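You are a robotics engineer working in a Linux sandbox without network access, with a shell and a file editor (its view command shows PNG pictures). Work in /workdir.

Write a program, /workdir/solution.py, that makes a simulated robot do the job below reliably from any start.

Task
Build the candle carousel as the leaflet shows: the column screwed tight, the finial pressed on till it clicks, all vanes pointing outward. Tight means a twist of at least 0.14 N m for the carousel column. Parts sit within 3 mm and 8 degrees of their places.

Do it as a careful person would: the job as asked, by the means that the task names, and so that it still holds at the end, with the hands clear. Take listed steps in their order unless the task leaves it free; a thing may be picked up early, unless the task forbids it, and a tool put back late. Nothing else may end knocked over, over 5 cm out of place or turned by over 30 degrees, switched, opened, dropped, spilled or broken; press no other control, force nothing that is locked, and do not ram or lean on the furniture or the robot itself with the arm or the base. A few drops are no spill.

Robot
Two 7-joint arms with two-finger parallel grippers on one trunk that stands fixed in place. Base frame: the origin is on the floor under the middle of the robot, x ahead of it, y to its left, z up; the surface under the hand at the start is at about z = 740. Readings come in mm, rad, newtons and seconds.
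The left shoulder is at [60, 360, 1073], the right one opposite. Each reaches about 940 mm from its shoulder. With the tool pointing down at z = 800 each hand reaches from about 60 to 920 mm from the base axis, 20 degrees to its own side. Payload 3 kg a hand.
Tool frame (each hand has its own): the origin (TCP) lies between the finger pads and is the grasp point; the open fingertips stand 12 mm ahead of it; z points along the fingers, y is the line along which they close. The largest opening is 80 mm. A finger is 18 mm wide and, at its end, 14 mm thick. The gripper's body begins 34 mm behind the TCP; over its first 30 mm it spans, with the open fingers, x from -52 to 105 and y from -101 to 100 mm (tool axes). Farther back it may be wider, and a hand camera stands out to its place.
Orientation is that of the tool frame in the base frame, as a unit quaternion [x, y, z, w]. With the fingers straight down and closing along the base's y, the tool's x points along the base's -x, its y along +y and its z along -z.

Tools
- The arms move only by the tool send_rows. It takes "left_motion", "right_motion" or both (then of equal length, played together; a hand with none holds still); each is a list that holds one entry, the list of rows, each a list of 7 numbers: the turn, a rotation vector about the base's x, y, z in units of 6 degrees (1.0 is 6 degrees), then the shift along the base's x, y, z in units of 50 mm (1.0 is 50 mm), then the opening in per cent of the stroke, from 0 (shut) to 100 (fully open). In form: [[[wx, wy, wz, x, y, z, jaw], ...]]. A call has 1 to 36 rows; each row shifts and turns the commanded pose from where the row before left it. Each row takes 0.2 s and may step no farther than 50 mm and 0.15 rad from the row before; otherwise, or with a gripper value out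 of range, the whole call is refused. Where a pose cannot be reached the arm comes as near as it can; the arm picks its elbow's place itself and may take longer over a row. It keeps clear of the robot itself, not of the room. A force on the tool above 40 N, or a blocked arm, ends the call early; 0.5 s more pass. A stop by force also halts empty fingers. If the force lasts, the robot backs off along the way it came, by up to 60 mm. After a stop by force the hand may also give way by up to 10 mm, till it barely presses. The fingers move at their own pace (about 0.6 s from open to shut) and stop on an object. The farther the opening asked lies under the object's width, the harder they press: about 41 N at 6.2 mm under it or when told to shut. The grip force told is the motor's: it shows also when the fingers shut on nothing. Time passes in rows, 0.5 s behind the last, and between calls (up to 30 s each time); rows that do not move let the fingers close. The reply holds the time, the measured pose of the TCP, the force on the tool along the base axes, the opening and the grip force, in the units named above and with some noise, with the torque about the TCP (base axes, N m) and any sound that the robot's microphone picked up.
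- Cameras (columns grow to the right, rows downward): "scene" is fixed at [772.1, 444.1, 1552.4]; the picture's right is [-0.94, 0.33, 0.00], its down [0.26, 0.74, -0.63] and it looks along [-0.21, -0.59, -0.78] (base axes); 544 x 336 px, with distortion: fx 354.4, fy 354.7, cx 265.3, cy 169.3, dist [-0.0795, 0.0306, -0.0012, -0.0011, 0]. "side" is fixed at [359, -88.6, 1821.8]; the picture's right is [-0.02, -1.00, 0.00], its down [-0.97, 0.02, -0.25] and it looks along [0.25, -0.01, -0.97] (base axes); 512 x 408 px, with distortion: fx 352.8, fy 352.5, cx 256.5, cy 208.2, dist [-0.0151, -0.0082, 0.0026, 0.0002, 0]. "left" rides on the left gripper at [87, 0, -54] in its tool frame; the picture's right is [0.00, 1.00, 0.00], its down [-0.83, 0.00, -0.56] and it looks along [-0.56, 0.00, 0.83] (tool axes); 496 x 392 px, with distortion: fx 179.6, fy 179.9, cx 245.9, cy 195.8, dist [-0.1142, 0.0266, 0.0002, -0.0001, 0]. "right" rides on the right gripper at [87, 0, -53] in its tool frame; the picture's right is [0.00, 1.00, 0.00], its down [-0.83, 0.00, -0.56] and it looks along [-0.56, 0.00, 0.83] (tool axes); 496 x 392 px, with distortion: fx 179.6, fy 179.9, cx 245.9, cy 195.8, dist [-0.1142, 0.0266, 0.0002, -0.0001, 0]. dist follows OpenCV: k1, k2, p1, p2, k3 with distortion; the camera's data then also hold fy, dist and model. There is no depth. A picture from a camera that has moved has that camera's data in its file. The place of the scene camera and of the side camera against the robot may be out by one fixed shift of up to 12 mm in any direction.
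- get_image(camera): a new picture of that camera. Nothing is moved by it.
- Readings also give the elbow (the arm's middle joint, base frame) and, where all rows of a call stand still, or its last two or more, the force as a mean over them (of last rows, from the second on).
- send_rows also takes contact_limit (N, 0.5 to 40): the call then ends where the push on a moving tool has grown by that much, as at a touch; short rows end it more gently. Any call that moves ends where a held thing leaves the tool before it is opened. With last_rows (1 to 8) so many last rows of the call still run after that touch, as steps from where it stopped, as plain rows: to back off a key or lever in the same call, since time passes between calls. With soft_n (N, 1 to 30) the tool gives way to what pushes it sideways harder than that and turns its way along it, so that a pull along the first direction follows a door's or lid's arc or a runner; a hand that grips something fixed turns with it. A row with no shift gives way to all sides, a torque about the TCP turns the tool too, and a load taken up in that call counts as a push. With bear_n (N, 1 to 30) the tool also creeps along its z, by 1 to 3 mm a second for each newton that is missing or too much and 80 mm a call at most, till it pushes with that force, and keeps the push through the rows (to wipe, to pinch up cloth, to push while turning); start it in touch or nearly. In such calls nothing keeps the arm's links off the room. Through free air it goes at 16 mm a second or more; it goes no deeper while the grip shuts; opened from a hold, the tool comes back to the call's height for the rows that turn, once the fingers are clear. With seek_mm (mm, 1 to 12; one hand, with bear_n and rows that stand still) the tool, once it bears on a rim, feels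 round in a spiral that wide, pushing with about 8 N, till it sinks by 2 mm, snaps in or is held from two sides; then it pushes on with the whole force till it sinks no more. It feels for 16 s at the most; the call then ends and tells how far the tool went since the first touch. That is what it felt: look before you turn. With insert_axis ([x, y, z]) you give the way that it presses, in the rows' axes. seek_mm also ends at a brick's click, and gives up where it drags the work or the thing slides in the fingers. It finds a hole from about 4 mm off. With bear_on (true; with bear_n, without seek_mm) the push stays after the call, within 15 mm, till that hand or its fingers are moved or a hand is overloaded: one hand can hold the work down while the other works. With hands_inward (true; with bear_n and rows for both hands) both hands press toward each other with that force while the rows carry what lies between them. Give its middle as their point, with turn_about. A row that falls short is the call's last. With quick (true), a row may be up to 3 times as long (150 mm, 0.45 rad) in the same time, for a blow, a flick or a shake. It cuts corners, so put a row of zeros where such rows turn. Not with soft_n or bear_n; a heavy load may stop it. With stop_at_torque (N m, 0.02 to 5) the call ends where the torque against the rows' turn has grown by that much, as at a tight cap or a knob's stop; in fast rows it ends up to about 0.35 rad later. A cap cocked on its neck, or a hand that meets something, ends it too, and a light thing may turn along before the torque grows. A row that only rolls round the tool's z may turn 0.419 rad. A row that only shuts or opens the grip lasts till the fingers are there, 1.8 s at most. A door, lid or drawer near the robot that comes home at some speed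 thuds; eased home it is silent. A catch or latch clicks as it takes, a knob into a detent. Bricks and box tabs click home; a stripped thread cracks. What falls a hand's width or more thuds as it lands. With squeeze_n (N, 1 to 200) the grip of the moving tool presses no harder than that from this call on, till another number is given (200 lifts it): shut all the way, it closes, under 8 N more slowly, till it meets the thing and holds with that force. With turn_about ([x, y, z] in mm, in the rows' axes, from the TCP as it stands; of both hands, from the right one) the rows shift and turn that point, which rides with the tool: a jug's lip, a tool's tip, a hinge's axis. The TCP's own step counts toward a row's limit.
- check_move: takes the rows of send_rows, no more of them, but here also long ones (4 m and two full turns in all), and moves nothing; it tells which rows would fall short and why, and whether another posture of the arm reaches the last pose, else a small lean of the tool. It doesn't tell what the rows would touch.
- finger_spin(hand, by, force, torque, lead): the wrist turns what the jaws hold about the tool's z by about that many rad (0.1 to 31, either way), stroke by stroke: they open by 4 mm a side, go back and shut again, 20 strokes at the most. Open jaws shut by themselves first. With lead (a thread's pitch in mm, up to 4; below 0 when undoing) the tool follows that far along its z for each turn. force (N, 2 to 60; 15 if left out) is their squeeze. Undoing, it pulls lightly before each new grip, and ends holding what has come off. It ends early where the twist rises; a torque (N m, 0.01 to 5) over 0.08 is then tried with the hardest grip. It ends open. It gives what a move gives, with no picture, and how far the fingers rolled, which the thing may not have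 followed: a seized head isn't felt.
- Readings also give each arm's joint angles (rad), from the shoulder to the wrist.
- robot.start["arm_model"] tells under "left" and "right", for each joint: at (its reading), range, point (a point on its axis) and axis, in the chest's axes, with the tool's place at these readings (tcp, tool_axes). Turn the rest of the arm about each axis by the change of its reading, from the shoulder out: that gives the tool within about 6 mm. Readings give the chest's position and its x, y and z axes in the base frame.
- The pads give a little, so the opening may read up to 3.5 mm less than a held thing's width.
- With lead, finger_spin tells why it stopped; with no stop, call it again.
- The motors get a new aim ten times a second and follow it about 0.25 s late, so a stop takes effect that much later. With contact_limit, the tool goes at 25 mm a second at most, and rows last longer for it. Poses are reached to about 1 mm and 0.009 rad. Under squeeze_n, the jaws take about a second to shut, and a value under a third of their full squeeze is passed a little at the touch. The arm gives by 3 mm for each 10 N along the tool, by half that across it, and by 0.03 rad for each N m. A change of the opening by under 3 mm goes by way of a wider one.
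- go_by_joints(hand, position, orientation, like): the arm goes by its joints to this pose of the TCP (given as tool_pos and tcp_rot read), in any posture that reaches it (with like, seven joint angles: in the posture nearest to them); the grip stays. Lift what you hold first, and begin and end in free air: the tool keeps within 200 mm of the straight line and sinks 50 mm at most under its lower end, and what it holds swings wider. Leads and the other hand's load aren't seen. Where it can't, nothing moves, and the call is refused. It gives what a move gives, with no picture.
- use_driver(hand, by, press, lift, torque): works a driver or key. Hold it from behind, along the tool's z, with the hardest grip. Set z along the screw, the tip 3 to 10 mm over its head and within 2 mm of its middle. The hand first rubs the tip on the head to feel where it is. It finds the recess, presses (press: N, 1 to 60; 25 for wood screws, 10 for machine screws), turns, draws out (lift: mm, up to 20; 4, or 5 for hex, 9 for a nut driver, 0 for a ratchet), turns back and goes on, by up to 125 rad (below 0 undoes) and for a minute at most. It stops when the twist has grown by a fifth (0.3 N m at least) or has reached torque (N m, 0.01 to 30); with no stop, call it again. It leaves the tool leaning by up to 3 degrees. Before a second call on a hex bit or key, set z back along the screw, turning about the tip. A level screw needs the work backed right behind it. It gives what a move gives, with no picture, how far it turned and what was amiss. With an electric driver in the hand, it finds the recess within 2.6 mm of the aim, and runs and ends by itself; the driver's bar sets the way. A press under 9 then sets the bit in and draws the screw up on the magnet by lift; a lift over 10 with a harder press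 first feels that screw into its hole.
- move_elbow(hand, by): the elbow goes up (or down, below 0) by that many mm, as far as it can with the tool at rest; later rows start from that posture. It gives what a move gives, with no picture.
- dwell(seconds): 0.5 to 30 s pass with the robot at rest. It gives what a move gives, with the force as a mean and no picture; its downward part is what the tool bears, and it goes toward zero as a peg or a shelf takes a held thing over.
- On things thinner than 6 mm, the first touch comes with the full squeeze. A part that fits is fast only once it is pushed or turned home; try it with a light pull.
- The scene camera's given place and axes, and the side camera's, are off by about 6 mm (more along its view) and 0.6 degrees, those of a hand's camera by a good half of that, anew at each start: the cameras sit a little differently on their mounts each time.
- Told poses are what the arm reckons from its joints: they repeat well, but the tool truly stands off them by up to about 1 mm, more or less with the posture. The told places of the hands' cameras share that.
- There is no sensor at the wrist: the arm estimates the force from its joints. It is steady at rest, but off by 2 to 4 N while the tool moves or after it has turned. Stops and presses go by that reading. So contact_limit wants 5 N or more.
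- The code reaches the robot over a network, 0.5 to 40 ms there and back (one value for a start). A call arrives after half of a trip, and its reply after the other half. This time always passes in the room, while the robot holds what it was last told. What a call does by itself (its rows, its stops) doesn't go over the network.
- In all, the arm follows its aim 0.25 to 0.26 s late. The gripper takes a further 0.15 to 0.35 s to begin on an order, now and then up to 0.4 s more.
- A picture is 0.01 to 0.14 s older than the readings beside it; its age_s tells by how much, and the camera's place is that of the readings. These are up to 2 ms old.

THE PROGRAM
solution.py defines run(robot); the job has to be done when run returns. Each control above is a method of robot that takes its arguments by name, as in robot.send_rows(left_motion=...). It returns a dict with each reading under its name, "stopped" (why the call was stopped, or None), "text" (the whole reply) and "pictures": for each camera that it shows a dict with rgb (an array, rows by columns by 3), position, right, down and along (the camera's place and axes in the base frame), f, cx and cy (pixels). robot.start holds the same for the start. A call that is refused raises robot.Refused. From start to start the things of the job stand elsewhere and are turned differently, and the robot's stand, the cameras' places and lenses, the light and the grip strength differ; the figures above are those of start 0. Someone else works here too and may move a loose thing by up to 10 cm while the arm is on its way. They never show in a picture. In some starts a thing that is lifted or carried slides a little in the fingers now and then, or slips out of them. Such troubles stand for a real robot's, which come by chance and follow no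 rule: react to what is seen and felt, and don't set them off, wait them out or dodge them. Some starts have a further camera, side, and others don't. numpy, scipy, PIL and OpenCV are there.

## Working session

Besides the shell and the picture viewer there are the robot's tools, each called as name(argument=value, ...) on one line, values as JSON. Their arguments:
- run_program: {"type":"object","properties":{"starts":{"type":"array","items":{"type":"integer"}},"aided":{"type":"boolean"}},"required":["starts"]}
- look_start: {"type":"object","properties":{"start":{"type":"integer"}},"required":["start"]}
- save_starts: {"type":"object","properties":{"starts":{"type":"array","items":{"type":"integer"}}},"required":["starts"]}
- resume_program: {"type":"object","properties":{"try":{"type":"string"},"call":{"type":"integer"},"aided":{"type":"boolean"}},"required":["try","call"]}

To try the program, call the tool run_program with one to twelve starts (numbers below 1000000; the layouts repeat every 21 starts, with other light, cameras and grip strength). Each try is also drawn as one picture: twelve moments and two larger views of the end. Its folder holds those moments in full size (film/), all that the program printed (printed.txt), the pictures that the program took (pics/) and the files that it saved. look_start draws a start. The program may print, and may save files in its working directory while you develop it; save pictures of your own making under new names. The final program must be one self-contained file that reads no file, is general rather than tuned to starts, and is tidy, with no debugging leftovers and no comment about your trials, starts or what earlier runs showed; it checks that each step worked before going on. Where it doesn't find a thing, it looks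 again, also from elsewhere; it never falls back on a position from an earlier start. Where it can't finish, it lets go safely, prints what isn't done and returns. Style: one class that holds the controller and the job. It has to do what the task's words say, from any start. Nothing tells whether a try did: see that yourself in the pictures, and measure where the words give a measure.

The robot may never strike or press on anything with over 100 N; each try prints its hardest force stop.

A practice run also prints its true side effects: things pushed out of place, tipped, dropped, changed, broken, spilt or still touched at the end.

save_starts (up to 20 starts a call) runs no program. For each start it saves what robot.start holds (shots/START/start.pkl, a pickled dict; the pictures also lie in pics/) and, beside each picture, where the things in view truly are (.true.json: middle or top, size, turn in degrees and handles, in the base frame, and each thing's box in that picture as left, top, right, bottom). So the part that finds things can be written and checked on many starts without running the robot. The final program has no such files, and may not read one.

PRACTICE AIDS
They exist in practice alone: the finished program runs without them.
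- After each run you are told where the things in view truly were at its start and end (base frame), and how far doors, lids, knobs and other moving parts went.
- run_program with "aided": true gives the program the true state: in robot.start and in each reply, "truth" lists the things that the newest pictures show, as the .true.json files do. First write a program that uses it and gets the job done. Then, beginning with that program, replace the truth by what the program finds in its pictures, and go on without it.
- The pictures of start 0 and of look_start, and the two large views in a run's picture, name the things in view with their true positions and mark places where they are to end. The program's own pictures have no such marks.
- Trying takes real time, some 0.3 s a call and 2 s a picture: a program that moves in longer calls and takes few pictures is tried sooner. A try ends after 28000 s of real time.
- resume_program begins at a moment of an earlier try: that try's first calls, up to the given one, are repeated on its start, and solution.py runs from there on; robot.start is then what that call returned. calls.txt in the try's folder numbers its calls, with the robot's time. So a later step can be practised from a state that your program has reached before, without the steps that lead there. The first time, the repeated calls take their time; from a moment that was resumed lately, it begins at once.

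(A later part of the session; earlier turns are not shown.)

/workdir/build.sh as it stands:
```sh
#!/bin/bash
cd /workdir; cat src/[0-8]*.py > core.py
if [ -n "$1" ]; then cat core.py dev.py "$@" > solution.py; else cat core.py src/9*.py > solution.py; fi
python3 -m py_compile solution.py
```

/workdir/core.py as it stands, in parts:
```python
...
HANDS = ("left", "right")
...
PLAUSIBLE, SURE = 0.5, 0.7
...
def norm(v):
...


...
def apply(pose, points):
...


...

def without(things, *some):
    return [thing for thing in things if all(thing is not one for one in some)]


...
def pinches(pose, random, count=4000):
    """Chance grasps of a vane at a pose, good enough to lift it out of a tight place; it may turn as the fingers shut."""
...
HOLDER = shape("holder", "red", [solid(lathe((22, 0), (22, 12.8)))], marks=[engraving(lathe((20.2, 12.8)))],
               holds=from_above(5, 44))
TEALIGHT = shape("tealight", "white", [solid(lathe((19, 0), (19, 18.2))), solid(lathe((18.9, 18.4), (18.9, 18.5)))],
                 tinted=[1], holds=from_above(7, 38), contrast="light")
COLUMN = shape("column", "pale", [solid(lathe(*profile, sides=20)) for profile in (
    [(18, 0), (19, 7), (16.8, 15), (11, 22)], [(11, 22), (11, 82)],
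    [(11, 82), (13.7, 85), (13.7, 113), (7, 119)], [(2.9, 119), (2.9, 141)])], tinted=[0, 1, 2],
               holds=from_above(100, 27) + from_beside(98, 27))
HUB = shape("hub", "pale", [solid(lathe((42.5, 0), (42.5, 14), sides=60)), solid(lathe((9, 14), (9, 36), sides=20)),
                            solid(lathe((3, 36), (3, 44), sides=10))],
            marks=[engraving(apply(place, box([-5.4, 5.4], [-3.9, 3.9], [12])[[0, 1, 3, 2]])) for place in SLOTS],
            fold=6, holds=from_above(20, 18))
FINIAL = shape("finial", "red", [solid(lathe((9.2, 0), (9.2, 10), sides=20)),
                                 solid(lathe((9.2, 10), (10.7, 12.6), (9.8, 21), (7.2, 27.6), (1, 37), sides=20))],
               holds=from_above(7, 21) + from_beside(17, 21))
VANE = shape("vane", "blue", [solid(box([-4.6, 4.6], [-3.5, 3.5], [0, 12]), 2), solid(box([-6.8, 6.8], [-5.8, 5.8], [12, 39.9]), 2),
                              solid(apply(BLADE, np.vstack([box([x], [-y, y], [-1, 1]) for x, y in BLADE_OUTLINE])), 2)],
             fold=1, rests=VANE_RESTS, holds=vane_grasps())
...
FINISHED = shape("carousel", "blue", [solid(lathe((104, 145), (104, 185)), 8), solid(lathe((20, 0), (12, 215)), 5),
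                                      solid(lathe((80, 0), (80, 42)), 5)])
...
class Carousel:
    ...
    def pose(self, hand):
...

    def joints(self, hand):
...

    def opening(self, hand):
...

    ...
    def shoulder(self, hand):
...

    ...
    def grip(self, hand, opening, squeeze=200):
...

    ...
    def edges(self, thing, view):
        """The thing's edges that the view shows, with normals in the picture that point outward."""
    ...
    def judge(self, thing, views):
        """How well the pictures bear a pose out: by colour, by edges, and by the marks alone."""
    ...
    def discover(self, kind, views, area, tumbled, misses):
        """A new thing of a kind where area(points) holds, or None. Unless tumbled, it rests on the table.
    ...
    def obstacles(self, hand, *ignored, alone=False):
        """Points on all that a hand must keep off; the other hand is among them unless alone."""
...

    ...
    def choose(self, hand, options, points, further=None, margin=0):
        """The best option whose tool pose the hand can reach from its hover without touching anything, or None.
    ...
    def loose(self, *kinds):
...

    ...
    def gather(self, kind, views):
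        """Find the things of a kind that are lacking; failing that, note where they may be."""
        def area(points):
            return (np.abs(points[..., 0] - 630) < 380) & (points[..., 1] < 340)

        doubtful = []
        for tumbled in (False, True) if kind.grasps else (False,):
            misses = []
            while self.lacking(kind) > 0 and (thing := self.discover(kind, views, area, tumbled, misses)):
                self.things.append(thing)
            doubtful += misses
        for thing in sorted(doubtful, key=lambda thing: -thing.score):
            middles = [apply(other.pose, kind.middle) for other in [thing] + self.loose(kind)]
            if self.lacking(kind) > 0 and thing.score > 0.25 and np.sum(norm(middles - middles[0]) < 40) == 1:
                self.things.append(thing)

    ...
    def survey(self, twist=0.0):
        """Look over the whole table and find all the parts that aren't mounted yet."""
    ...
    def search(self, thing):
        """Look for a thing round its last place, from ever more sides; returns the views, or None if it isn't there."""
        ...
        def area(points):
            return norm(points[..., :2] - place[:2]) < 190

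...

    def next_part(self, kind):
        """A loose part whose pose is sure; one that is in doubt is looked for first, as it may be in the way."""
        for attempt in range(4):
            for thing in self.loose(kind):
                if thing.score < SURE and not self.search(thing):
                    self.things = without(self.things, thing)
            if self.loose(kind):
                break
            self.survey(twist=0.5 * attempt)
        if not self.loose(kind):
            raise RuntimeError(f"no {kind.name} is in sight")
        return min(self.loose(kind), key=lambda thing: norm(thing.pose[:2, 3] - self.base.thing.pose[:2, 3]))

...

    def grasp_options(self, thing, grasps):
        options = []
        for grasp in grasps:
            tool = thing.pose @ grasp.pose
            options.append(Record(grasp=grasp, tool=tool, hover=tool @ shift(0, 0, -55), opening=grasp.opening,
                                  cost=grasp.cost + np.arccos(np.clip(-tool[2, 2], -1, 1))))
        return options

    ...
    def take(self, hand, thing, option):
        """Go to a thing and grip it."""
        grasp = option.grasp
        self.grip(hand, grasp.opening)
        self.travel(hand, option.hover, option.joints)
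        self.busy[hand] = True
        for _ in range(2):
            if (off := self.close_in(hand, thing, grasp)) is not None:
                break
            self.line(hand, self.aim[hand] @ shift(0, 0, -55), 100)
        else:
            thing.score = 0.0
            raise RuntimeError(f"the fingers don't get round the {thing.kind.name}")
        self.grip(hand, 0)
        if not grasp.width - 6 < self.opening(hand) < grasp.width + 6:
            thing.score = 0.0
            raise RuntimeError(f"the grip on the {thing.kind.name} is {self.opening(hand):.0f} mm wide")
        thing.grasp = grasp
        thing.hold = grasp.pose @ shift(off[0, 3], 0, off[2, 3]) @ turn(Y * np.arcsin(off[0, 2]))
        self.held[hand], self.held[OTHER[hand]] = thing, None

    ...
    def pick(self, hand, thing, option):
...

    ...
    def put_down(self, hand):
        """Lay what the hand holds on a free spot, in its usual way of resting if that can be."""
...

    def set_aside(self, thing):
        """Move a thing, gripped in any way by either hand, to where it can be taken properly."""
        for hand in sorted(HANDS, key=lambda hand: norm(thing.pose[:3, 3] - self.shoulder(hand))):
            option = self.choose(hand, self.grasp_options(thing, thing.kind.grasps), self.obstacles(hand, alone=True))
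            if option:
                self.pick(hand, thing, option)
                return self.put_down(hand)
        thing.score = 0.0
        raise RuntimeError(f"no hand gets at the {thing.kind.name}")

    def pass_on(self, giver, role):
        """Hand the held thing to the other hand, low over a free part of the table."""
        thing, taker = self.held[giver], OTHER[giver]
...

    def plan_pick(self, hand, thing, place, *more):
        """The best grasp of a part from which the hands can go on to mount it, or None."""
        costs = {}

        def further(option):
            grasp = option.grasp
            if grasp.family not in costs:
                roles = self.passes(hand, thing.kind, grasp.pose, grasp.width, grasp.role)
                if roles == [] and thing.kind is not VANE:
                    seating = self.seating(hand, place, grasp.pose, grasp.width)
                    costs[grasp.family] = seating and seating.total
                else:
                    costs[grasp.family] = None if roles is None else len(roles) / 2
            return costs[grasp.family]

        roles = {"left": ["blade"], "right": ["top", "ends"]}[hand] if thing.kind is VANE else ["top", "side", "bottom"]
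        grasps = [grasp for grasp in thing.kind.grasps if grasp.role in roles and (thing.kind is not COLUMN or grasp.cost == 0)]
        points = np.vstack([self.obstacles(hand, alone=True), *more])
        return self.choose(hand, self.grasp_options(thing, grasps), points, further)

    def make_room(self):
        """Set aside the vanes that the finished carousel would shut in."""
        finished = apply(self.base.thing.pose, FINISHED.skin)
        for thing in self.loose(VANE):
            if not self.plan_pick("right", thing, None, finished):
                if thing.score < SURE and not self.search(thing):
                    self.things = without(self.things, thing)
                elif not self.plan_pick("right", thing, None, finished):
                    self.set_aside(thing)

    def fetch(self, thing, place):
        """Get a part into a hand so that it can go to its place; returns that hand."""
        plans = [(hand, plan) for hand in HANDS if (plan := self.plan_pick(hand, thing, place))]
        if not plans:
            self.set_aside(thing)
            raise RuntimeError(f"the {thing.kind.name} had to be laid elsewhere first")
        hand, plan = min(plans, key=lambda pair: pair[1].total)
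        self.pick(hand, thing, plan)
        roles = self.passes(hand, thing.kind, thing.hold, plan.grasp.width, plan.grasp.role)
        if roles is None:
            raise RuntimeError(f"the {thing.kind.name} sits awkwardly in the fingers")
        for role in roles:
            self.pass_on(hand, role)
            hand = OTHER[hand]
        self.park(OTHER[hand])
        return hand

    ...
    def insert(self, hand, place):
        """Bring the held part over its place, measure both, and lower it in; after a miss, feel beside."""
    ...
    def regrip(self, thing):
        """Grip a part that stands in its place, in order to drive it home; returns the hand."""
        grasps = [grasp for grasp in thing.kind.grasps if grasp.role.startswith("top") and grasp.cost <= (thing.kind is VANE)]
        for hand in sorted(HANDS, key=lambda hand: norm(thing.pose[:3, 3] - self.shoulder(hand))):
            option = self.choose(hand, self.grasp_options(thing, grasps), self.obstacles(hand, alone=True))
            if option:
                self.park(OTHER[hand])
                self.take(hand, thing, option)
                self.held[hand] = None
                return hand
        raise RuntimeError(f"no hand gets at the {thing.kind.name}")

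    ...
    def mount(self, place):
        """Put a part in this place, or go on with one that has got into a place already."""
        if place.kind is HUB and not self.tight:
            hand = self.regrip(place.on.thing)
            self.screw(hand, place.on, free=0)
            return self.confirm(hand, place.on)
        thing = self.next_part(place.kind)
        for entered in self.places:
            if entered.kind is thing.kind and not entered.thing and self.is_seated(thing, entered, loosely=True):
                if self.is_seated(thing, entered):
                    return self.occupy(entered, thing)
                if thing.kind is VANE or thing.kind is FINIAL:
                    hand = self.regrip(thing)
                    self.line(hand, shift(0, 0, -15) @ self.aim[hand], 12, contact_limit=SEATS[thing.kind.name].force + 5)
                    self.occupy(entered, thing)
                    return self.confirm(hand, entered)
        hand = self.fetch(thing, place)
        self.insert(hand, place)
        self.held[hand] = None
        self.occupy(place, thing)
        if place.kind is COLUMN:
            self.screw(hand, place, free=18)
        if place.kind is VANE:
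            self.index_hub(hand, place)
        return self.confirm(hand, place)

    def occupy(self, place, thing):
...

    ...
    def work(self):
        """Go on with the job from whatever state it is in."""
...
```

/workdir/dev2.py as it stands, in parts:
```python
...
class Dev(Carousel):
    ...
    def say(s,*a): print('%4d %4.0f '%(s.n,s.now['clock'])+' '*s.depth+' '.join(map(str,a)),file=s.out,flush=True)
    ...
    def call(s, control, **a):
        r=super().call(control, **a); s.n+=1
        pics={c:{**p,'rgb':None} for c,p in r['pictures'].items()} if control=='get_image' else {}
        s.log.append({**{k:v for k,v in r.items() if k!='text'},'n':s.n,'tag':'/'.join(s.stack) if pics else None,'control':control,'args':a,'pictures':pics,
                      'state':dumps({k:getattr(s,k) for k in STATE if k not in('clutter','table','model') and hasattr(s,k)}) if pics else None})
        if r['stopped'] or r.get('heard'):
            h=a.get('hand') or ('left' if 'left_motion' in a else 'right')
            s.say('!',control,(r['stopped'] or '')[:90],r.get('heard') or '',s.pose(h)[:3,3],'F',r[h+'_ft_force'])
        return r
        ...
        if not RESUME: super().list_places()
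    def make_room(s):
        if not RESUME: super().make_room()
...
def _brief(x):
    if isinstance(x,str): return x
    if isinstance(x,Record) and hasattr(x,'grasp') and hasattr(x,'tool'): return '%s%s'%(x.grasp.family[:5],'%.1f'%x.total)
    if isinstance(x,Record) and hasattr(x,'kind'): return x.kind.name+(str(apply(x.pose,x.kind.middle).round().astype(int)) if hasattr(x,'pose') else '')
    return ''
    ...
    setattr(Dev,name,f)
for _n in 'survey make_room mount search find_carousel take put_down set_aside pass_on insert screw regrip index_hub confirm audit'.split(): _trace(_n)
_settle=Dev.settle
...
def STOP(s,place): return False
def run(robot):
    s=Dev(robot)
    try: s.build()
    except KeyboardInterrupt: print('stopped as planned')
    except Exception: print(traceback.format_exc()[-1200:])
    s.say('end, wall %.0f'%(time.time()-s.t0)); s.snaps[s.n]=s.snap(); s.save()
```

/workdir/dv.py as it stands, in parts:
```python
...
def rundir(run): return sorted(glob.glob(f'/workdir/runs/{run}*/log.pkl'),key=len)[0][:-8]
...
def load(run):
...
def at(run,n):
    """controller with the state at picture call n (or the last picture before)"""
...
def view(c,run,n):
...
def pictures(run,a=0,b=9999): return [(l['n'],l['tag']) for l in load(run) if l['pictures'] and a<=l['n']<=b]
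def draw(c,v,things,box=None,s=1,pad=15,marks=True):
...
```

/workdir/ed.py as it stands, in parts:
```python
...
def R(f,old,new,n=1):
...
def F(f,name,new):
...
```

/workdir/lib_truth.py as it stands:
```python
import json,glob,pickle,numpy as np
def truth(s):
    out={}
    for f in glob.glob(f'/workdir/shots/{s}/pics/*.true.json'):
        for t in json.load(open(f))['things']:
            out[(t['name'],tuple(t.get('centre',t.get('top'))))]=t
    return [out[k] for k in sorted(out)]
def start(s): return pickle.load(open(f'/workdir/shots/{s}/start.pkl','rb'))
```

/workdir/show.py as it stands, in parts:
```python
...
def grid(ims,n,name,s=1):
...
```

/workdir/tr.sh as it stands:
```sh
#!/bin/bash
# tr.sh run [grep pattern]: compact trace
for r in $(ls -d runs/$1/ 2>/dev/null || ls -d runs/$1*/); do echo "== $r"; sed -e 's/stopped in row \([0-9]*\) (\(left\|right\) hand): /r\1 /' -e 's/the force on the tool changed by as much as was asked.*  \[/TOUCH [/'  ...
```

```bash
cd /workdir && cat > e.py <<'E'
from ed import *
F('50','set_aside','''
    def set_aside(self, thing):
        """Move a thing, gripped in any way by either hand, to where it can be taken properly; False if none gets at it."""
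        for _ in range(4 if thing.kind is VANE else 1):
            options = self.grasp_options(thing, pinches(thing.pose, self.random) if thing.kind is VANE else thing.kind.grasps)
            for hand in self.hands_near(thing):
                if option := self.choose(hand, options, self.obstacles(hand, alone=True)):
                    self.pick(hand, thing, option)
                    self.put_down(hand)
                    return True
        return False
''')
R('50','''    def grasp_options(''','''    def hands_near(self, thing):
        return sorted(HANDS, key=lambda hand: norm(thing.pose[:3, 3] - self.shoulder(hand)))

    def grasp_options(''')
R('60','''for hand in sorted(HANDS, key=lambda hand: norm(thing.pose[:3, 3] - self.shoulder(hand))):''','for hand in self.hands_near(thing):')
R('60','''if grasp.role.startswith("top") and grasp.cost <= (thing.kind is VANE)]''','''if grasp.role == "top" and (grasp.cost == 0 or thing.kind is VANE)]''')
R('50','''        self.grip(hand, 0)
        if not grasp.width - 6''','''        self.grip(hand, 0, squeeze=15 if grasp.role == "pinch" else 200)
        if grasp.role == "pinch":
            grasp.width = self.opening(hand)
        if not grasp.width - 6''')
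F('60','make_room','''
    def make_room(self):
        """Set aside the vanes that the finished carousel would shut in."""
        finished = apply(self.base.thing.pose, FINISHED.skin)
        gone = self.loose(HOLDER, TEALIGHT, COLUMN, HUB, FINIAL)
        for thing in self.loose(VANE):
            if norm(thing.pose[:2, 3] - self.base.thing.pose[:2, 3]) > 330:
                continue
            points = np.vstack([self.obstacles("right", *gone, alone=True), finished])
            if not self.plan_pick("right", thing, None, points) and self.verify(thing):
                if not self.plan_pick("right", thing, None, points):
                    self.set_aside(thing)
''')
R('60','def plan_pick(self, hand, thing, place, *more):','def plan_pick(self, hand, thing, place, points):')
R('60','''        points = np.vstack([self.obstacles(hand, alone=True), *more])
''','')
R('60','''    def fetch(self, thing, place):
        """Get a part into a hand so that it can go to its place; returns that hand."""
        plans = [(hand, plan) for hand in HANDS if (plan := self.plan_pick(hand, thing, place))]
        if not plans:
            self.set_aside(thing)
            raise RuntimeError(f"the {thing.kind.name} had to be laid elsewhere first")
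        hand, plan''','''    def fetch(self, parts, place):
        """Get one of the parts into a hand so that it can go to its place; returns that hand."""
        for thing in parts:
            plans = [(hand, plan) for hand in HANDS
                     if (plan := self.plan_pick(hand, thing, place, self.obstacles(hand, alone=True)))]
            if plans:
                break
        else:
            if any(map(self.set_aside, parts)):
                raise RuntimeError(f"a {place.kind.name} had to be laid elsewhere first")
            for thing in parts:
                thing.score = 0.0
            raise RuntimeError(f"no hand gets at a {place.kind.name}")
        hand, plan''')
R('60','''        thing = self.next_part(place.kind)
        for entered in self.places:
            if''','''        parts = self.supply(place.kind)
        for thing, entered in itertools.product(parts, self.places):
            if''')
R('60','''        hand = self.fetch(thing, place)
        self.insert(hand, place)
        self.held[hand] = None
        self.occupy(place, thing)
''','''        hand = self.fetch(parts, place)
        self.insert(hand, place)
        self.occupy(place, self.held[hand])
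        self.held[hand] = None
''')
F('40','next_part','''
    def verify(self, thing):
        """Look for a loose part whose pose is in doubt; one that isn't found is forgotten."""
        if thing.score < SURE and not self.search(thing):
            self.things = without(self.things, thing)
            return False
        return True

    def supply(self, kind):
        """The loose parts of a kind, each at a sure pose, the nearest to the base first."""
        for attempt in range(4):
            if parts := list(filter(self.verify, self.loose(kind))):
                return sorted(parts, key=lambda thing: norm(thing.pose[:2, 3] - self.base.thing.pose[:2, 3]))
            if attempt < 3:
                self.survey(twist=0.5 * attempt)
        raise RuntimeError(f"no {kind.name} is in sight")
''')
R('40','''        def area(points):
            return (np.abs(points[..., 0] - 630) < 380) & (points[..., 1] < 340)

        doubtful''','''        doubtful''')
R('40','self.discover(kind, views, area, tumbled, misses)','self.discover(kind, views, in_work_area, tumbled, misses)')
R('40','return norm(points[..., :2] - place[:2]) < 190','return (norm(points[..., :2] - place[:2]) < 190) & in_work_area(points)')
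R('05','''def without(''','''def in_work_area(points):
    """Whether points lie where this job's parts may be; farther left stand things that belong to other work."""
    return (np.abs(points[..., 0] - 630) < 400) & (points[..., 1] < 330)


def without(''')
R('dev2.py','''        r=super().call(control, **a); s.n+=1''','''        try: r=super().call(control, **a); s.n+=1
        except s.robot.Refused as e:
            s.say('REFUSED',str(e)[:80],*([s.joints(a['hand']),np.array(a['like'])] if 'like' in a else [])); raise''')
R('dev2.py','''def run(robot):
    s=Dev(robot)''','''_print=print
def print(*a,**k):
    if k or not str(a[0]).startswith('Setback'): _print(*a,**k)
def run(robot):
    s=Dev(robot)''')
R('dev2.py',"x.grasp.family[:5]","getattr(x.grasp,'family',None) and x.grasp.family[:4] or (x.grasp.pose[:3,3].round(),round(x.grasp.width),round(x.opening))")
E
python3 e.py; ./build.sh; for s in 5 6 2 8; do ./tr.sh 021_start$s | grep -B7 -E "SETBACK.*(get round|awkward|doesn't go|mm wide)" | cut -c1-150; done; ./tr.sh 021_start15 | grep -B9 -A3 "left the tool" | cut -c1-170
```

```text
 142 215 search holder[629 -63 744]
 147 222 -> holder[628 -64 746] 2 T 0.83 err [-0.1 -0.5 0.3] tilt 32/0
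 147 222 take right holder[628 -64 746] ('top', 0.0, 1, 32, 0)3.7
 154 232 locate holder 3 0.75/0.73 moved [0.4 0.7 -1.3] err [0.2 0.2 -0.9] tilt 37/0
 158 236 MISSED holder 4 0.65/0.35 moved [0. 0. 0.] err [0.2 0.2 -0.9] tilt 37/0
 164 240 locate holder 3 0.60/0.49 moved [-0. 0.5 -0.8] err [0.2 0.7 -1.7] tilt 42/0
 168 244 MISSED holder 4 0.51/0.26 moved [0. 0. 0.] err [0.2 0.7 -1.7] tilt 42/0
 169 246 SETBACK the fingers don't get round the holder
--
 842 1045 pressed True short [0.6 0.5 16. ] z 895.5 F [0.3, 1.0, 0.4]
 843 1045 hold right 0.00 op 11.0 off [0.5 0. -3. ] [-0. -0.3 0. ] err [-1.1 1. 4.4] tilt 2/3
 845 1046 hold right 0.00 op 11.0 off [0.5 0. -3. ] [-0. -0.3 0. ] err [-0.7 1.1 3.9] tilt 2/3
 850 1050 settled [0.1 0.2 -0. ]
 851 1052 pressed True short [0.7 0.5 16. ] z 895.5 F [-0.9, -0.6, -1.0]
 852 1052 hold right 0.00 op 11.0 off [0.5 0. -3. ] [-0. -0.3 0. ] err [-1.3 1.2 4.4] tilt 2/3
 854 1053 hold right 0.01 op 11.0 off [0.5 0. -3. ] [-0. -0.3 0. ] err [-0.7 0.9 3.7] tilt 2/3
 855 1055 SETBACK the vane doesn't go into its place
  23 51 locate vane 2 0.81/0.80 moved [0.3 0.1 -0.4] err [-0.1 0.4 -1.1] tilt 90/90
  25 52 locate vane 3 0.81/0.83 moved [0.2 -0.1 -0.4] err [0. 0.3 -1.5] tilt 89/90
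  27 54 locate vane 4 0.81/0.82 moved [0.1 -0. -0.3] err [0.2 0.2 -1.8] tilt 89/90
  29 55 locate vane 1 0.92/0.92 moved [-0.1 -0.2 -0.1] err [0. 0. -1.9] tilt 89/90
  33 59 locate vane 2 0.88/0.84 moved [0.1 0.1 -0.2] err [0.1 0.1 -2.1] tilt 89/90
  35 61 locate vane 3 0.86/0.83 moved [0. -0.1 -0.2] err [0.1 -0. -2.3] tilt 89/90
  37 62 locate vane 4 0.85/0.82 moved [0. -0. -0.2] err [0.2 -0. -2.4] tilt 89/90
  38 64 SETBACK the fingers don't get round the vane
--
  51 85 locate vane 2 0.82/0.78 moved [0.2 0. -0. ] err [0.2 -0.1 -2.2] tilt 89/90
  53 86 locate vane 3 0.82/0.80 moved [0.1 -0.1 -0. ] err [0.3 -0.2 -2.2] tilt 89/90
  55 88 locate vane 4 0.82/0.80 moved [0. -0. -0.] err [0.4 -0.2 -2.2] tilt 89/90
  57 89 locate vane 1 0.90/0.90 moved [-0.3 0.2 -0. ] err [0.1 0. -2.2] tilt 89/90
  61 94 locate vane 2 0.87/0.83 moved [0. -0.1 -0.1] err [0.1 -0. -2.3] tilt 89/90
  63 95 locate vane 3 0.85/0.81 moved [0.1 -0. -0.1] err [0.2 -0.1 -2.4] tilt 89/90
  65 97 locate vane 4 0.84/0.81 moved [0.1 -0. -0.1] err [0.2 -0.1 -2.5] tilt 89/90
  66 98 SETBACK the fingers don't get round the vane
--
 928 1158 confirm right vane
 933 1162 locate hub 2 0.81/0.82 moved [0.5 -0. 0.1] err [0.5 -0.4 -0.6] tilt 1/1
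 933 1162 locate vane 2 0.87/0.86 moved [0.2 0.6 -0.6] err [0.7 -0.4 1. ] tilt 4/5
 933 1162 mount vane
 933 1162 take right vane[716 -523 760] ('ends', 0, 1, 10, 0)2.1
 941 1173 locate vane 3 0.84/0.81 moved [-0.1 0.2 0.1] err [0.2 0.8 -1. ] tilt 89/90
 945 1179 locate vane 4 0.83/0.78 moved [-0.1 0.2 -0.2] err [0.1 1. -1.2] tilt 89/90
 947 1182 SETBACK the vane sits awkwardly in the fingers
 418 514 locate finial 2 0.74/0.69 moved [0.4 0.3 -0.1] err [-0.6 -0.4 -0.8] tilt 1/1
 418 514 mount vane
 418 514 search vane[900 -457 751]
 424 525 -> vane[900 -457 750] 2 0.85 err [-0.2 -0.5 -0.5] tilt 89/90
 424 525 take right vane[481 -266 751] ('ends', 0, 1, 10, 0)3.0
 428 534 locate vane 1 0.91/0.91 moved [0.2 0.9 -0.1] err [-1. -0.1 -0.4] tilt 90/90
 432 539 locate vane 2 0.89/0.86 moved [-0.1 -0.1 -0.3] err [-1.1 -0.2 -0.6] tilt 89/90
 434 542 SETBACK the vane sits awkwardly in the fingers
 790 1083 locate hub 2 0.93/0.94 moved [0.3 0.2 0.3] err [-0.2 -1.2 -0.2] tilt 1/1
 790 1083 locate vane 2 0.93/0.92 moved [-0.1 -0.2 -0.5] err [-0.1 -1.6 1.2] tilt 4/4
 790 1083 mount vane
 790 1083 set_aside vane[813 -476 757]
 790 1083 take right vane[813 -476 757] ('ends', 0, 1, -10, 30)4.4
 796 1091 locate vane 2 0.91/0.94 moved [0.4 1.3 -0.2] err [0.2 0.6 -0.6] tilt 42/43
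 800 1096 locate vane 3 0.88/0.80 moved [-0.3 -0.3 0.5] err [-0.1 0.2 -0.1] tilt 43/43
 801 1098 SETBACK the grip on the vane is 12 mm wide
 312 405 locate base 1 0.94/0.94 moved [-0.5 -0. -0. ] err [-0. -0.4 -0.5] tilt 0/0
 313 406 rolled 0.3 z 875.2 -0.1 F 14.7 tz -0.04 [(758.0, -73.0), (835.0, 61.0)]
 314 406 locate base 1 0.89/0.89 moved [0.4 -0.2 -0. ] err [0.3 -0.6 -0.6] tilt 0/0
 315 408 rolled 0.3 z 875.1 -0.1 F 13.3 tz -0.24 [(758.0, -73.0), (835.0, 44.0)]
 316 408 locate base 1 0.80/0.80 moved [-0.1 0. -0. ] err [0.2 -0.6 -0.6] tilt 0/0
 317 409 rolled 0.3 z 875.0 -0.1 F 15.0 tz -0.13 [(758.0, -73.0), (835.0, 27.0)]
 318 409 locate base 1 0.82/0.82 moved [-0.1 -0.1 -0. ] err [0.2 -0.7 -0.6] tilt 0/0
 322 414 locate base 1 0.78/0.78 moved [-0.2 0.2 0. ] err [0. -0.6 -0.6] tilt 0/0
 324 416 settled [0.1 0.4 -0.2]
 325 418 ! send_rows r1 the held thing left the tool; the commanded pose is now the [608. -179.4 876.6] F [0.1, 2.5, 1.1]
 325 418 SETBACK the right hand was stopped: r1 the held thing left the tool; the commanded pose is now the measured one
 327 420 mount hub
 327 420 regrip column[608 -180 823]
 327 420 take right column[608 -180 823] ('top', 0.0, 1, 0, 0)1.1
```

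```bash
cd /workdir && ./tr.sh 021_start5 | awk '$1>=100 && $1<=200' | cut -c1-140 | grep -v "locate base"| head -42; echo; ./tr.sh 021_start5 | awk '$1>=770 && $1<=815' | cut -c1-140;  ./tr.sh 021_start6 | awk '$1>=16 && $1<=24 || $1>=66 && $1<=90' | cut -c1-140; cat > a.py <<'E'
from dv import *
for l in load('021_start6')[19:38]: print(l['n'],l['control'][:5],np.round(l['right_tool_pos'],1),l['right_ft_force'],(l['stopped'] or '')[:60],[x['centre'] for x in l['truth'] if 'blue' in x['name'] and norm(np.array(x['centre'])-l['right_tool_pos'])<70])
for l in load('021_start15')[321:327]: print(l['n'],l['control'][:5],np.round(l['right_tool_pos'],1),l['right_opening'],l['right_finger_force'],{k:v for k,v in l['args'].items() if 'motion' not in k})
E
python3 a.py
```

```text
 100 160 hold right 0.71 op 42.3 off [-0. -0. -0.2] [0. 0.1 0. ] err [0.2 0.5 0.1] tilt 0/0
 103 164 settled [-0.1 0. -0.4]
 104 166 pressed True short [0.1 0.3 3.5] z 759.9 F [0.5, -0.1, -1.1]
 105 166 hold right 0.66 op 42.3 off [-0.1 -0. -0.2] [-0. 0.2 0. ] err [0.3 0.3 -0.6] tilt 0/0
 105 166 confirm right holder
 110 170 locate holder 2 0.88/0.88 moved [-0.1 -0. 0.2] err [0.5 -0.1 0.1] tilt 1/0
 110 170 mount holder
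 110 170 take right holder[628 -63 746] ('top', 0.0, 1, 0, 0)0.5
 113 178 locate holder 1 0.99/0.99 moved [0.8 0.3 0. ] err [0. 0.1 0.5] tilt 0/0
 117 182 locate holder 2 0.95/0.92 moved [-0. 0. 0.] err [0. 0.1 0.5] tilt 0/0
 119 186 ! send_rows r4 the held thing left the tool; the commanded pose is now the [629.2 -62.8 781.6] F [1.0, -0.7, -0.5]
 119 186 SETBACK the holder slipped out
 121 189 mount holder
 121 189 search holder[629 -63 746]
 125 194 -> holder[628 -64 746] 2 T 0.85 err [-0.2 0. -0.2] tilt 12/0
 125 194 take right holder[628 -64 746] ('top', 0.0, 1, 7, 0)1.3
 132 203 locate holder 3 0.67/0.68 moved [0.9 0.5 -1.6] err [0.7 0.5 -1.8] tilt 43/0
 136 209 MISSED holder 4 0.54/0.16 moved [0. 0. 0.] err [0.7 0.5 -1.8] tilt 43/0
 140 212 MISSED holder 2 0.23/0.21 moved [0. 0. 0.] err [0.7 0.5 -1.8] tilt 43/0
 140 212 SETBACK the holder isn't where it was
 142 215 mount holder
 142 215 search holder[629 -63 744]
 147 222 -> holder[628 -64 746] 2 T 0.83 err [-0.1 -0.5 0.3] tilt 32/0
 147 222 take right holder[628 -64 746] ('top', 0.0, 1, 32, 0)3.7
 154 232 locate holder 3 0.75/0.73 moved [0.4 0.7 -1.3] err [0.2 0.2 -0.9] tilt 37/0
 158 236 MISSED holder 4 0.65/0.35 moved [0. 0. 0.] err [0.2 0.2 -0.9] tilt 37/0
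 164 240 locate holder 3 0.60/0.49 moved [-0. 0.5 -0.8] err [0.2 0.7 -1.7] tilt 42/0
 168 244 MISSED holder 4 0.51/0.26 moved [0. 0. 0.] err [0.2 0.7 -1.7] tilt 42/0
 169 246 SETBACK the fingers don't get round the holder
 171 248 mount holder
 171 248 search holder[628 -63 744]
 175 254 -> holder[628 -64 746] 2 T 0.83 err [0.2 -0. -0.1] tilt 12/0
 175 254 take right holder[628 -64 746] ('top', 0.0, 1, -7, 0)0.5
 182 267 locate holder 3 0.78/0.76 moved [-0.3 -0.1 0.2] err [-0.1 -0.1 0.1] tilt 7/0
 186 272 locate holder 4 0.76/0.60 moved [0.1 0. 0.6] err [-0.1 -0.2 0.7] tilt 1/0
 188 276 insert right holder
 196 281 hold right 0.62 op 42.9 off [1.4 0. 0.4] [-0. -7.2 -0. ] err [0.2 -0. 0.1] tilt 1/1
 199 286 settled [0.1 0.3 -0.1]
 200 288 pressed True short [0.2 -0.6 4.4] z 760.7 F [1.2, -0.4, -1.0]

 772 979 locate vane 4 0.76/0.69 moved [-0. 0.1 -0.1] err [0.2 1.1 0.1] tilt 44/45
 776 987 insert right vane
 784 996 hold right 0.61 op 11.0 off [0.5 0. -3. ] [-0. -0.3 0. ] err [-0.1 1.5 1.2] tilt 2/1
 784 996 locate hub 3 0.78/0.85 moved [-0. 0.3 0. ] err [0.1 0.4 -0. ] tilt 2/2
 784 996 locate hub 3 0.78/0.70 moved [0. -0. -0.] err [0.1 0.4 -0. ] tilt 2/2
 788 1001 settled [-0.3 -0.2 -0.3]
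 789 1003 pressed True short [1.1 0.4 14.1] z 893.6 F [-1.4, 0.7, 0.1]
 790 1003 hold right 0.09 op 11.0 off [0.5 0. -3. ] [-0. -0.3 0. ] err [-0.5 0.5 0.7] tilt 2/1
 792 1004 hold right 0.09 op 11.0 off [0.5 0. -3. ] [-0. -0.3 0. ] err [-0.8 0.5 1.3] tilt 2/1
 797 1008 settled [0.3 -0.3 -0.1]
 798 1010 pressed True short [0.8 0.5 14.2] z 893.7 F [-0.6, -1.0, 0.4]
 799 1010 hold right 0.09 op 11.0 off [0.5 0. -3. ] [-0. -0.3 0. ] err [-1.2 0.6 0.8] tilt 2/1
 801 1011 hold right 0.09 op 11.0 off [0.5 0. -3. ] [-0. -0.3 0. ] err [-0.9 0.3 1.2] tilt 2/1
 803 1013 settled [0. -0.4 0.1]
 804 1014 pressed True short [1. 0.4 15.9] z 895.4 F [-1.5, -0.1, -0.1]
 805 1014 hold right 0.01 op 11.0 off [0.5 0. -3. ] [-0. -0.3 0. ] err [-1.7 0.7 4.2] tilt 2/3
 807 1016 hold right 0.01 op 11.0 off [0.5 0. -3. ] [-0. -0.3 0. ] err [-1.6 1.5 4.1] tilt 2/3
 809 1018 settled [0.1 -0.1 0. ]
 810 1019 pressed True short [0.9 0.1 15.9] z 895.4 F [0.2, 0.5, 4.6]
 811 1019 hold right 0.01 op 11.0 off [0.5 0. -3. ] [-0. -0.3 0. ] err [-1.6 0.9 3.5] tilt 2/3
 813 1021 hold right 0.01 op 11.0 off [0.5 0. -3. ] [-0. -0.3 0. ] err [-0.8 1. 4. ] tilt 2/3
 814 1022 settled [0.2 -0.2 -0.1]
 815 1023 pressed True short [0.6 -0. 16. ] z 895.5 F [0.2, -0.4, 0.1]
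  16 22 locate base 3 0.91/0.90 moved [0.1 -0.3 0. ] err [1.1 -0.3 -0.1] tilt 0/0
  16 22 leaflet[932 -153 873] 0.36 vane[720 -246 751] 0.89 vane[767 -69 751] 0.85 vane[554 -416 751] 0.83 vane[567 -618 751] 0.80 vane[717 -
  16 22 make_room
  16 22 set_aside vane[720 -246 751]
  16 22 take right vane[720 -246 751] ('ends', 1, -1, 0, 0)2.8
  19 46 locate vane 1 0.89/0.89 moved [-0.5 0.3 -0.3] err [-0.4 0.2 -0.6] tilt 90/90
  23 51 locate vane 2 0.81/0.80 moved [0.3 0.1 -0.4] err [-0.1 0.4 -1.1] tilt 90/90
  66 98 SETBACK the fingers don't get round the vane
  68 101 make_room
  68 101 search vane[720 -246 749]
  72 108 -> vane[720 -246 749] 2 0.87 err [0.4 0.4 -1.8] tilt 88/90
  72 108 set_aside vane[720 -246 749]
  72 108 take right vane[720 -246 749] ('ends', 2, 1, 0, 0)4.0
  75 114 locate vane 1 0.83/0.83 moved [-0.6 0.2 -0. ] err [-0.2 0.6 -1.8] tilt 89/90
  79 119 locate vane 2 0.85/0.87 moved [-0.1 -0.1 0.2] err [-0.3 0.5 -1.6] tilt 90/90
  81 120 locate vane 3 0.85/0.84 moved [0. -0. 0.1] err [-0.3 0.4 -1.5] tilt 90/90
  83 122 locate vane 4 0.85/0.85 moved [0. -0. 0.1] err [-0.3 0.4 -1.5] tilt 90/90
  85 123 locate vane 1 0.86/0.86 moved [0.3 0.2 -0.1] err [0.1 0.6 -1.6] tilt 90/90
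  89 128 locate vane 2 0.80/0.74 moved [-0.2 -0.2 0.1] err [-0.1 0.4 -1.4] tilt 90/90
20 send_ [ 743.3 -264.8  798.9] [-1.4, 0.2, -1.5]  [[720.0, -246.0, 751.0]]
21 send_ [ 743.9 -264.4  769.6] [1.0, -0.8, -0.9] stopped in row 9 (right hand): the force on the tool changed [[720.0, -246.0, 751.0]]
22 send_ [ 743.5 -264.3  769.7] [-1.1, 0.5, 0.1] stopped in row 4 (right hand): the force on the tool changed [[720.0, -246.0, 751.0]]
23 get_i [ 743.5 -264.3  769.7] [-1.1, 0.5, 0.1]  [[720.0, -246.0, 751.0]]
24 send_ [ 743.7 -264.3  769.6] [0.2, -1.0, 0.7] stopped in row 4 (right hand): the force on the tool changed [[720.0, -246.0, 751.0]]
25 get_i [ 743.7 -264.3  769.6] [0.2, -1.0, 0.7]  [[720.0, -246.0, 751.0]]
26 send_ [ 743.7 -264.2  769.6] [0.3, 0.2, -0.2] stopped in row 4 (right hand): the force on the tool changed [[720.0, -246.0, 751.0]]
27 get_i [ 743.7 -264.2  769.6] [0.3, 0.2, -0.2]  [[720.0, -246.0, 751.0]]
28 send_ [ 744.1 -264.8  823.8] [-1.6, 3.0, -1.4]  []
29 get_i [ 744.1 -264.8  823.8] [-1.6, 3.0, -1.4]  []
30 send_ [ 744.7 -265.   798.2] [0.0, 1.0, 0.4]  [[720.0, -246.0, 751.0]]
31 send_ [ 744.1 -264.   768.9] [0.2, 0.2, 0.5] stopped in row 8 (right hand): the force on the tool changed [[720.0, -246.0, 751.0]]
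32 send_ [ 744.1 -264.2  768.9] [-0.8, 0.6, 1.1] stopped in row 4 (right hand): the force on the tool changed [[720.0, -246.0, 751.0]]
33 get_i [ 744.1 -264.2  768.9] [-0.8, 0.6, 1.1]  [[720.0, -246.0, 751.0]]
34 send_ [ 743.9 -264.3  768.9] [-0.4, -0.2, 0.6] stopped in row 4 (right hand): the force on the tool changed [[720.0, -246.0, 751.0]]
35 get_i [ 743.9 -264.3  768.9] [-0.4, -0.2, 0.6]  [[720.0, -246.0, 751.0]]
36 send_ [ 743.8 -264.2  768.9] [0.0, -0.2, 0.5] stopped in row 4 (right hand): the force on the tool changed [[720.0, -246.0, 751.0]]
37 get_i [ 743.8 -264.2  768.9] [0.0, -0.2, 0.5]  [[720.0, -246.0, 751.0]]
38 send_ [ 743.7 -264.4  823.8] [0.5, -1.0, -0.5]  []
322 get_i [ 607.  -179.2  874.8] 40.0 0.1 {'camera': 'right'}
323 send_ [ 607.6 -178.8  876.8] 40.0 0.2 {}
324 send_ [ 608.  -180.   876.9] 40.0 0.2 {}
325 send_ [ 608.  -179.4  876.6] 26.6 18.6 {'squeeze_n': 30}
326 send_ [ 608.1 -179.7  876.7] 36.4 0.0 {'squeeze_n': 200}
327 send_ [ 607.8 -179.8  931.4] 36.4 0.1 {}
```

```bash
cd /workdir && cat > a.py <<'E'
from dv import *
run='021_start5'; ims=[]
P=[n for n,t in pictures(run,777,808)]; print(P)
for n in P[2:]:
    c=at(run,n); v=view(c,run,n); t=c.held['right']; hub=[x for x in c.things if x.kind is HUB][0]
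    ims.append(draw(c,v,[t,hub],[150,90,350,310],2.4)); e=c.edges(t,v); print(n,len(e.points),e.outline.sum(),e.expected,vars(c.judge(t,[v])), t.hold[:3,3],t.hold[:3,2])
grid(ims[:8],4,'a')
E
python3 a.py | sed 's/np.float[0-9]*//g' | cut -c1-200
```

```text
[779, 781, 783, 784, 790, 792, 799, 801, 805, 807]
783 50 37 97 {'colour': (0.41179279445372907), 'edge': (0.3672600185748228), 'marks': 0.0, 'score': (0.38952640651427595)} [-0.47  0.   38.79] [ 0.  0. -1.]
784 50 37 97 {'colour': (0.40836125796603173), 'edge': (0.36738389791901577), 'marks': 0.0, 'score': (0.38787259760591175)} [-0.47  0.   38.79] [ 0.  0. -1.]
790 14 11 99 {'colour': (0.18178774130464803), 'edge': (0.0), 'marks': 0.0, 'score': (0.09089387065232402)} [-0.49  0.01 41.53] [ 0.  0. -1.]
792 21 11 99 {'colour': (0.1750121068472814), 'edge': (0.0), 'marks': 0.0, 'score': (0.0875060534236407)} [-0.49  0.01 41.53] [ 0.  0. -1.]
799 15 11 99 {'colour': (0.1865238035568083), 'edge': (0.0), 'marks': 0.0, 'score': (0.09326190177840415)} [-0.49  0.01 41.53] [ 0.  0. -1.]
801 21 11 98 {'colour': (0.18582509488475565), 'edge': (0.0), 'marks': 0.0, 'score': (0.09291254744237783)} [-0.49  0.01 41.53] [ 0.  0. -1.]
805 17 11 99 {'colour': (0.0006625840459207092), 'edge': (0.01586227946811252), 'marks': 0.0, 'score': (0.008262431982791784)} [-0.49  0.01 41.53] [ 0.  0. -1.]
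807 21 11 99 {'colour': (0.0), 'edge': (0.012861029066220678), 'marks': 0.0, 'score': (0.006430514533110339)} [-0.49  0.01 41.53] [ 0.  0. -1.]
```

View /workdir/v/a.png

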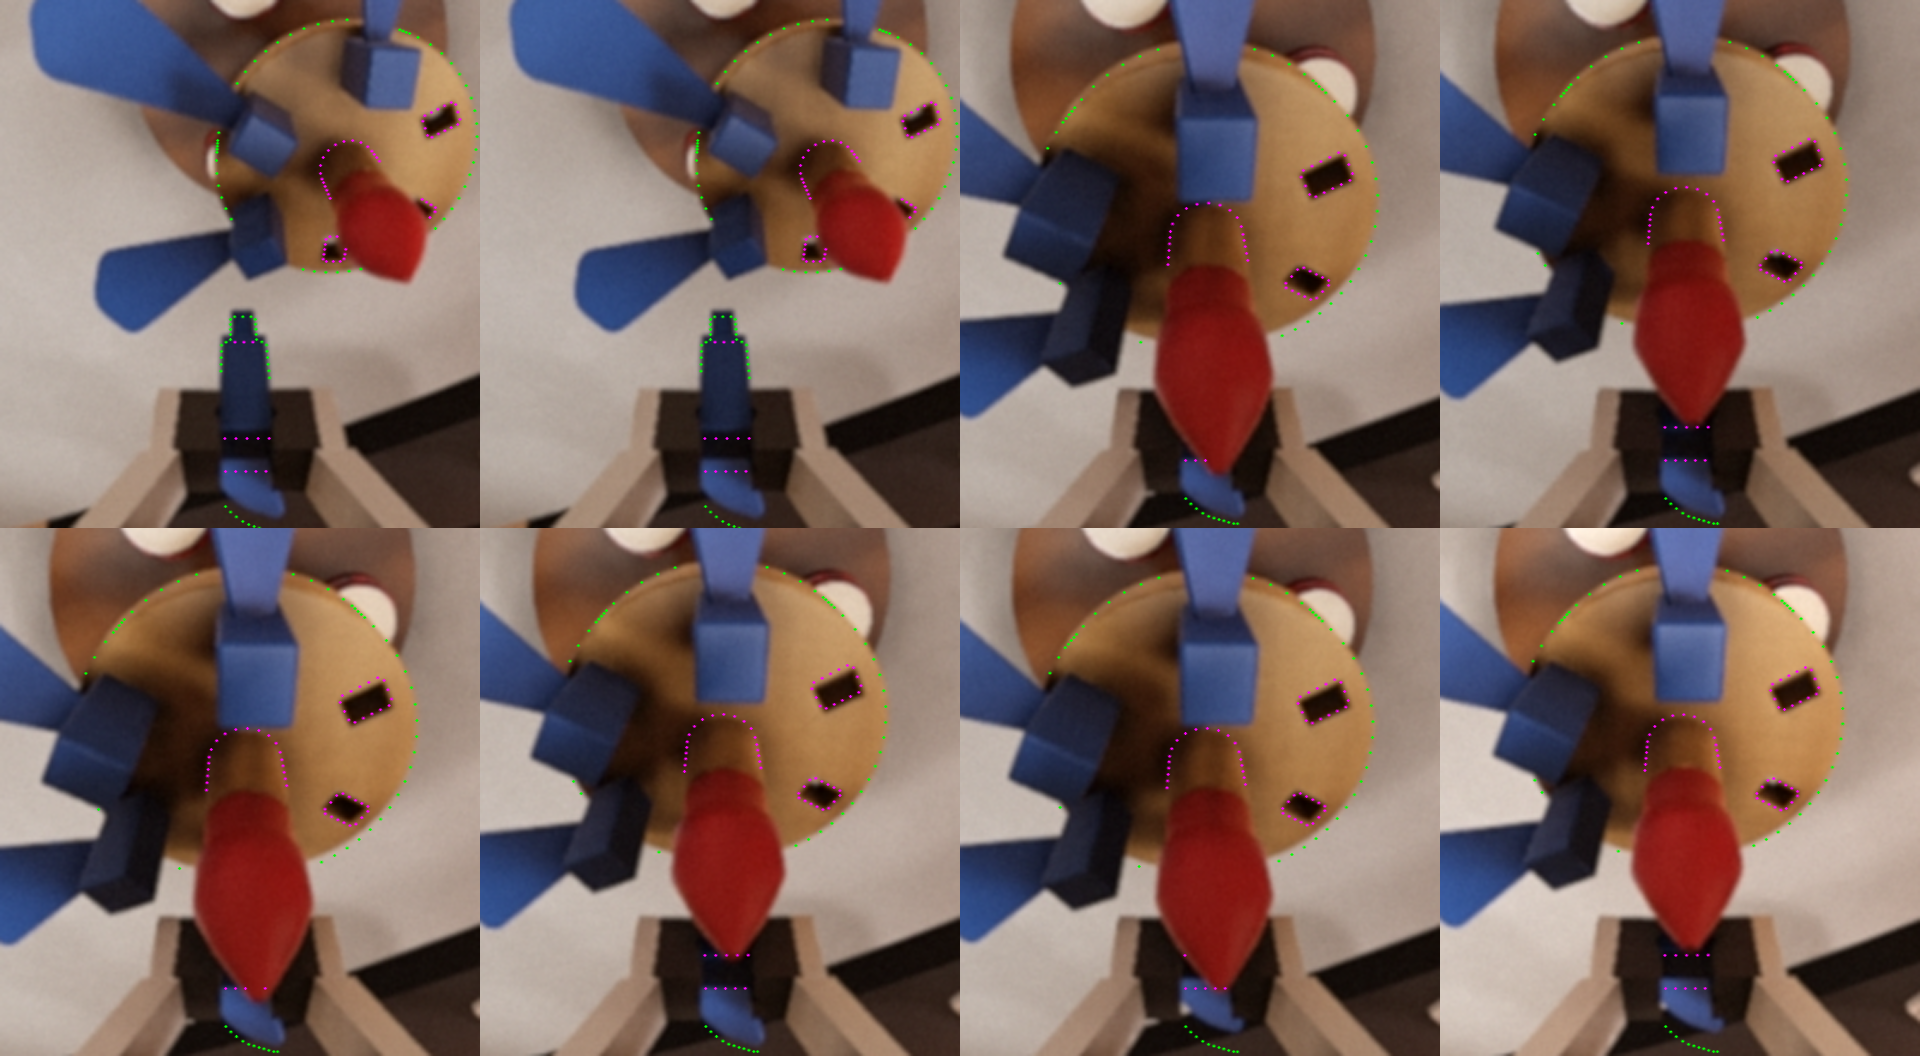

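```bash
cd /workdir && cat > st.py <<'E'
import sys,glob,re
from collections import defaultdict
P=defaultdict(list); H=defaultdict(list)
for f in sorted(glob.glob(f'runs/{sys.argv[1]}*/trace.txt')):
    k=None
    for l in open(f):
        w=l.split()
        if len(w)<3: continue
        if w[2]=='insert': k=w[4]; P[k].append(0); first=True
        elif w[2]=='settled' and k: P[k][-1]+=1
        elif w[2]=='hold' and k and first: H[k].append(w[4][1:] if w[4][0]=='0' else w[4]); first=False
        elif w[2] in('confirm','screw','index_hub','SETBACK'): k=None
for k in P: print(k,''.join('%x'%n for n in P[k]))
print('vane holds',' '.join(H['vane']))
E
python3 st.py 021
```

```text
holder 01111111111115111111111111111111111
tealight 111111111121111111111111111111
column 1111111111
hub 01111011111
finial 111111111
vane 1111111111111111111111a13124111111111031
vane holds .35 .32 .62 .61 .32 .61 .34 .44 .59 .61 .34 .42 .57 .62 .36 .40 .37 .65 .68 .38 .35 .58 .61 .33 .68 .69 .64 .64 .60 .68 .57 .36 .38 .45 .33 .53 .62 .68 .63
```

```bash
cd /workdir && cat > a.py <<'E'
from dv import *
import re
ims=[]
for s in (0,2,5,6,7,8,11):
    run=f'021_start{s}'; k=0; first=False
    for l in open(rundir(run)+'/trace.txt'):
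        w=l.split()
        if len(w)>4 and w[2]=='insert': first=w[4]=='vane'
        if len(w)>4 and w[2]=='hold' and first:
            first=False
            if float(w[4])<.45 and k<2 or (s==6 and k==2):
                k+=1; n=int(w[0]); c=at(run,n); v=view(c,run,n); t=c.held['right']; j=c.judge(t,[v]); print(s,n,w[4],'%.2f %.2f'%(j.colour,j.edge))
                ims.append(draw(c,v,[t],[215,205,285,325],4))
grid(ims[:14],7,'a')
E
python3 a.py
```

```text
0 567 0.35 0.33 0.36
0 635 0.32 0.32 0.33
2 582 0.36 0.33 0.39
2 649 0.40 0.36 0.44
5 583 0.38 0.32 0.44
5 650 0.35 0.28 0.42
7 548 0.36 0.34 0.38
7 616 0.38 0.29 0.47
11 490 0.34 0.36 0.32
11 558 0.44 0.39 0.50
```

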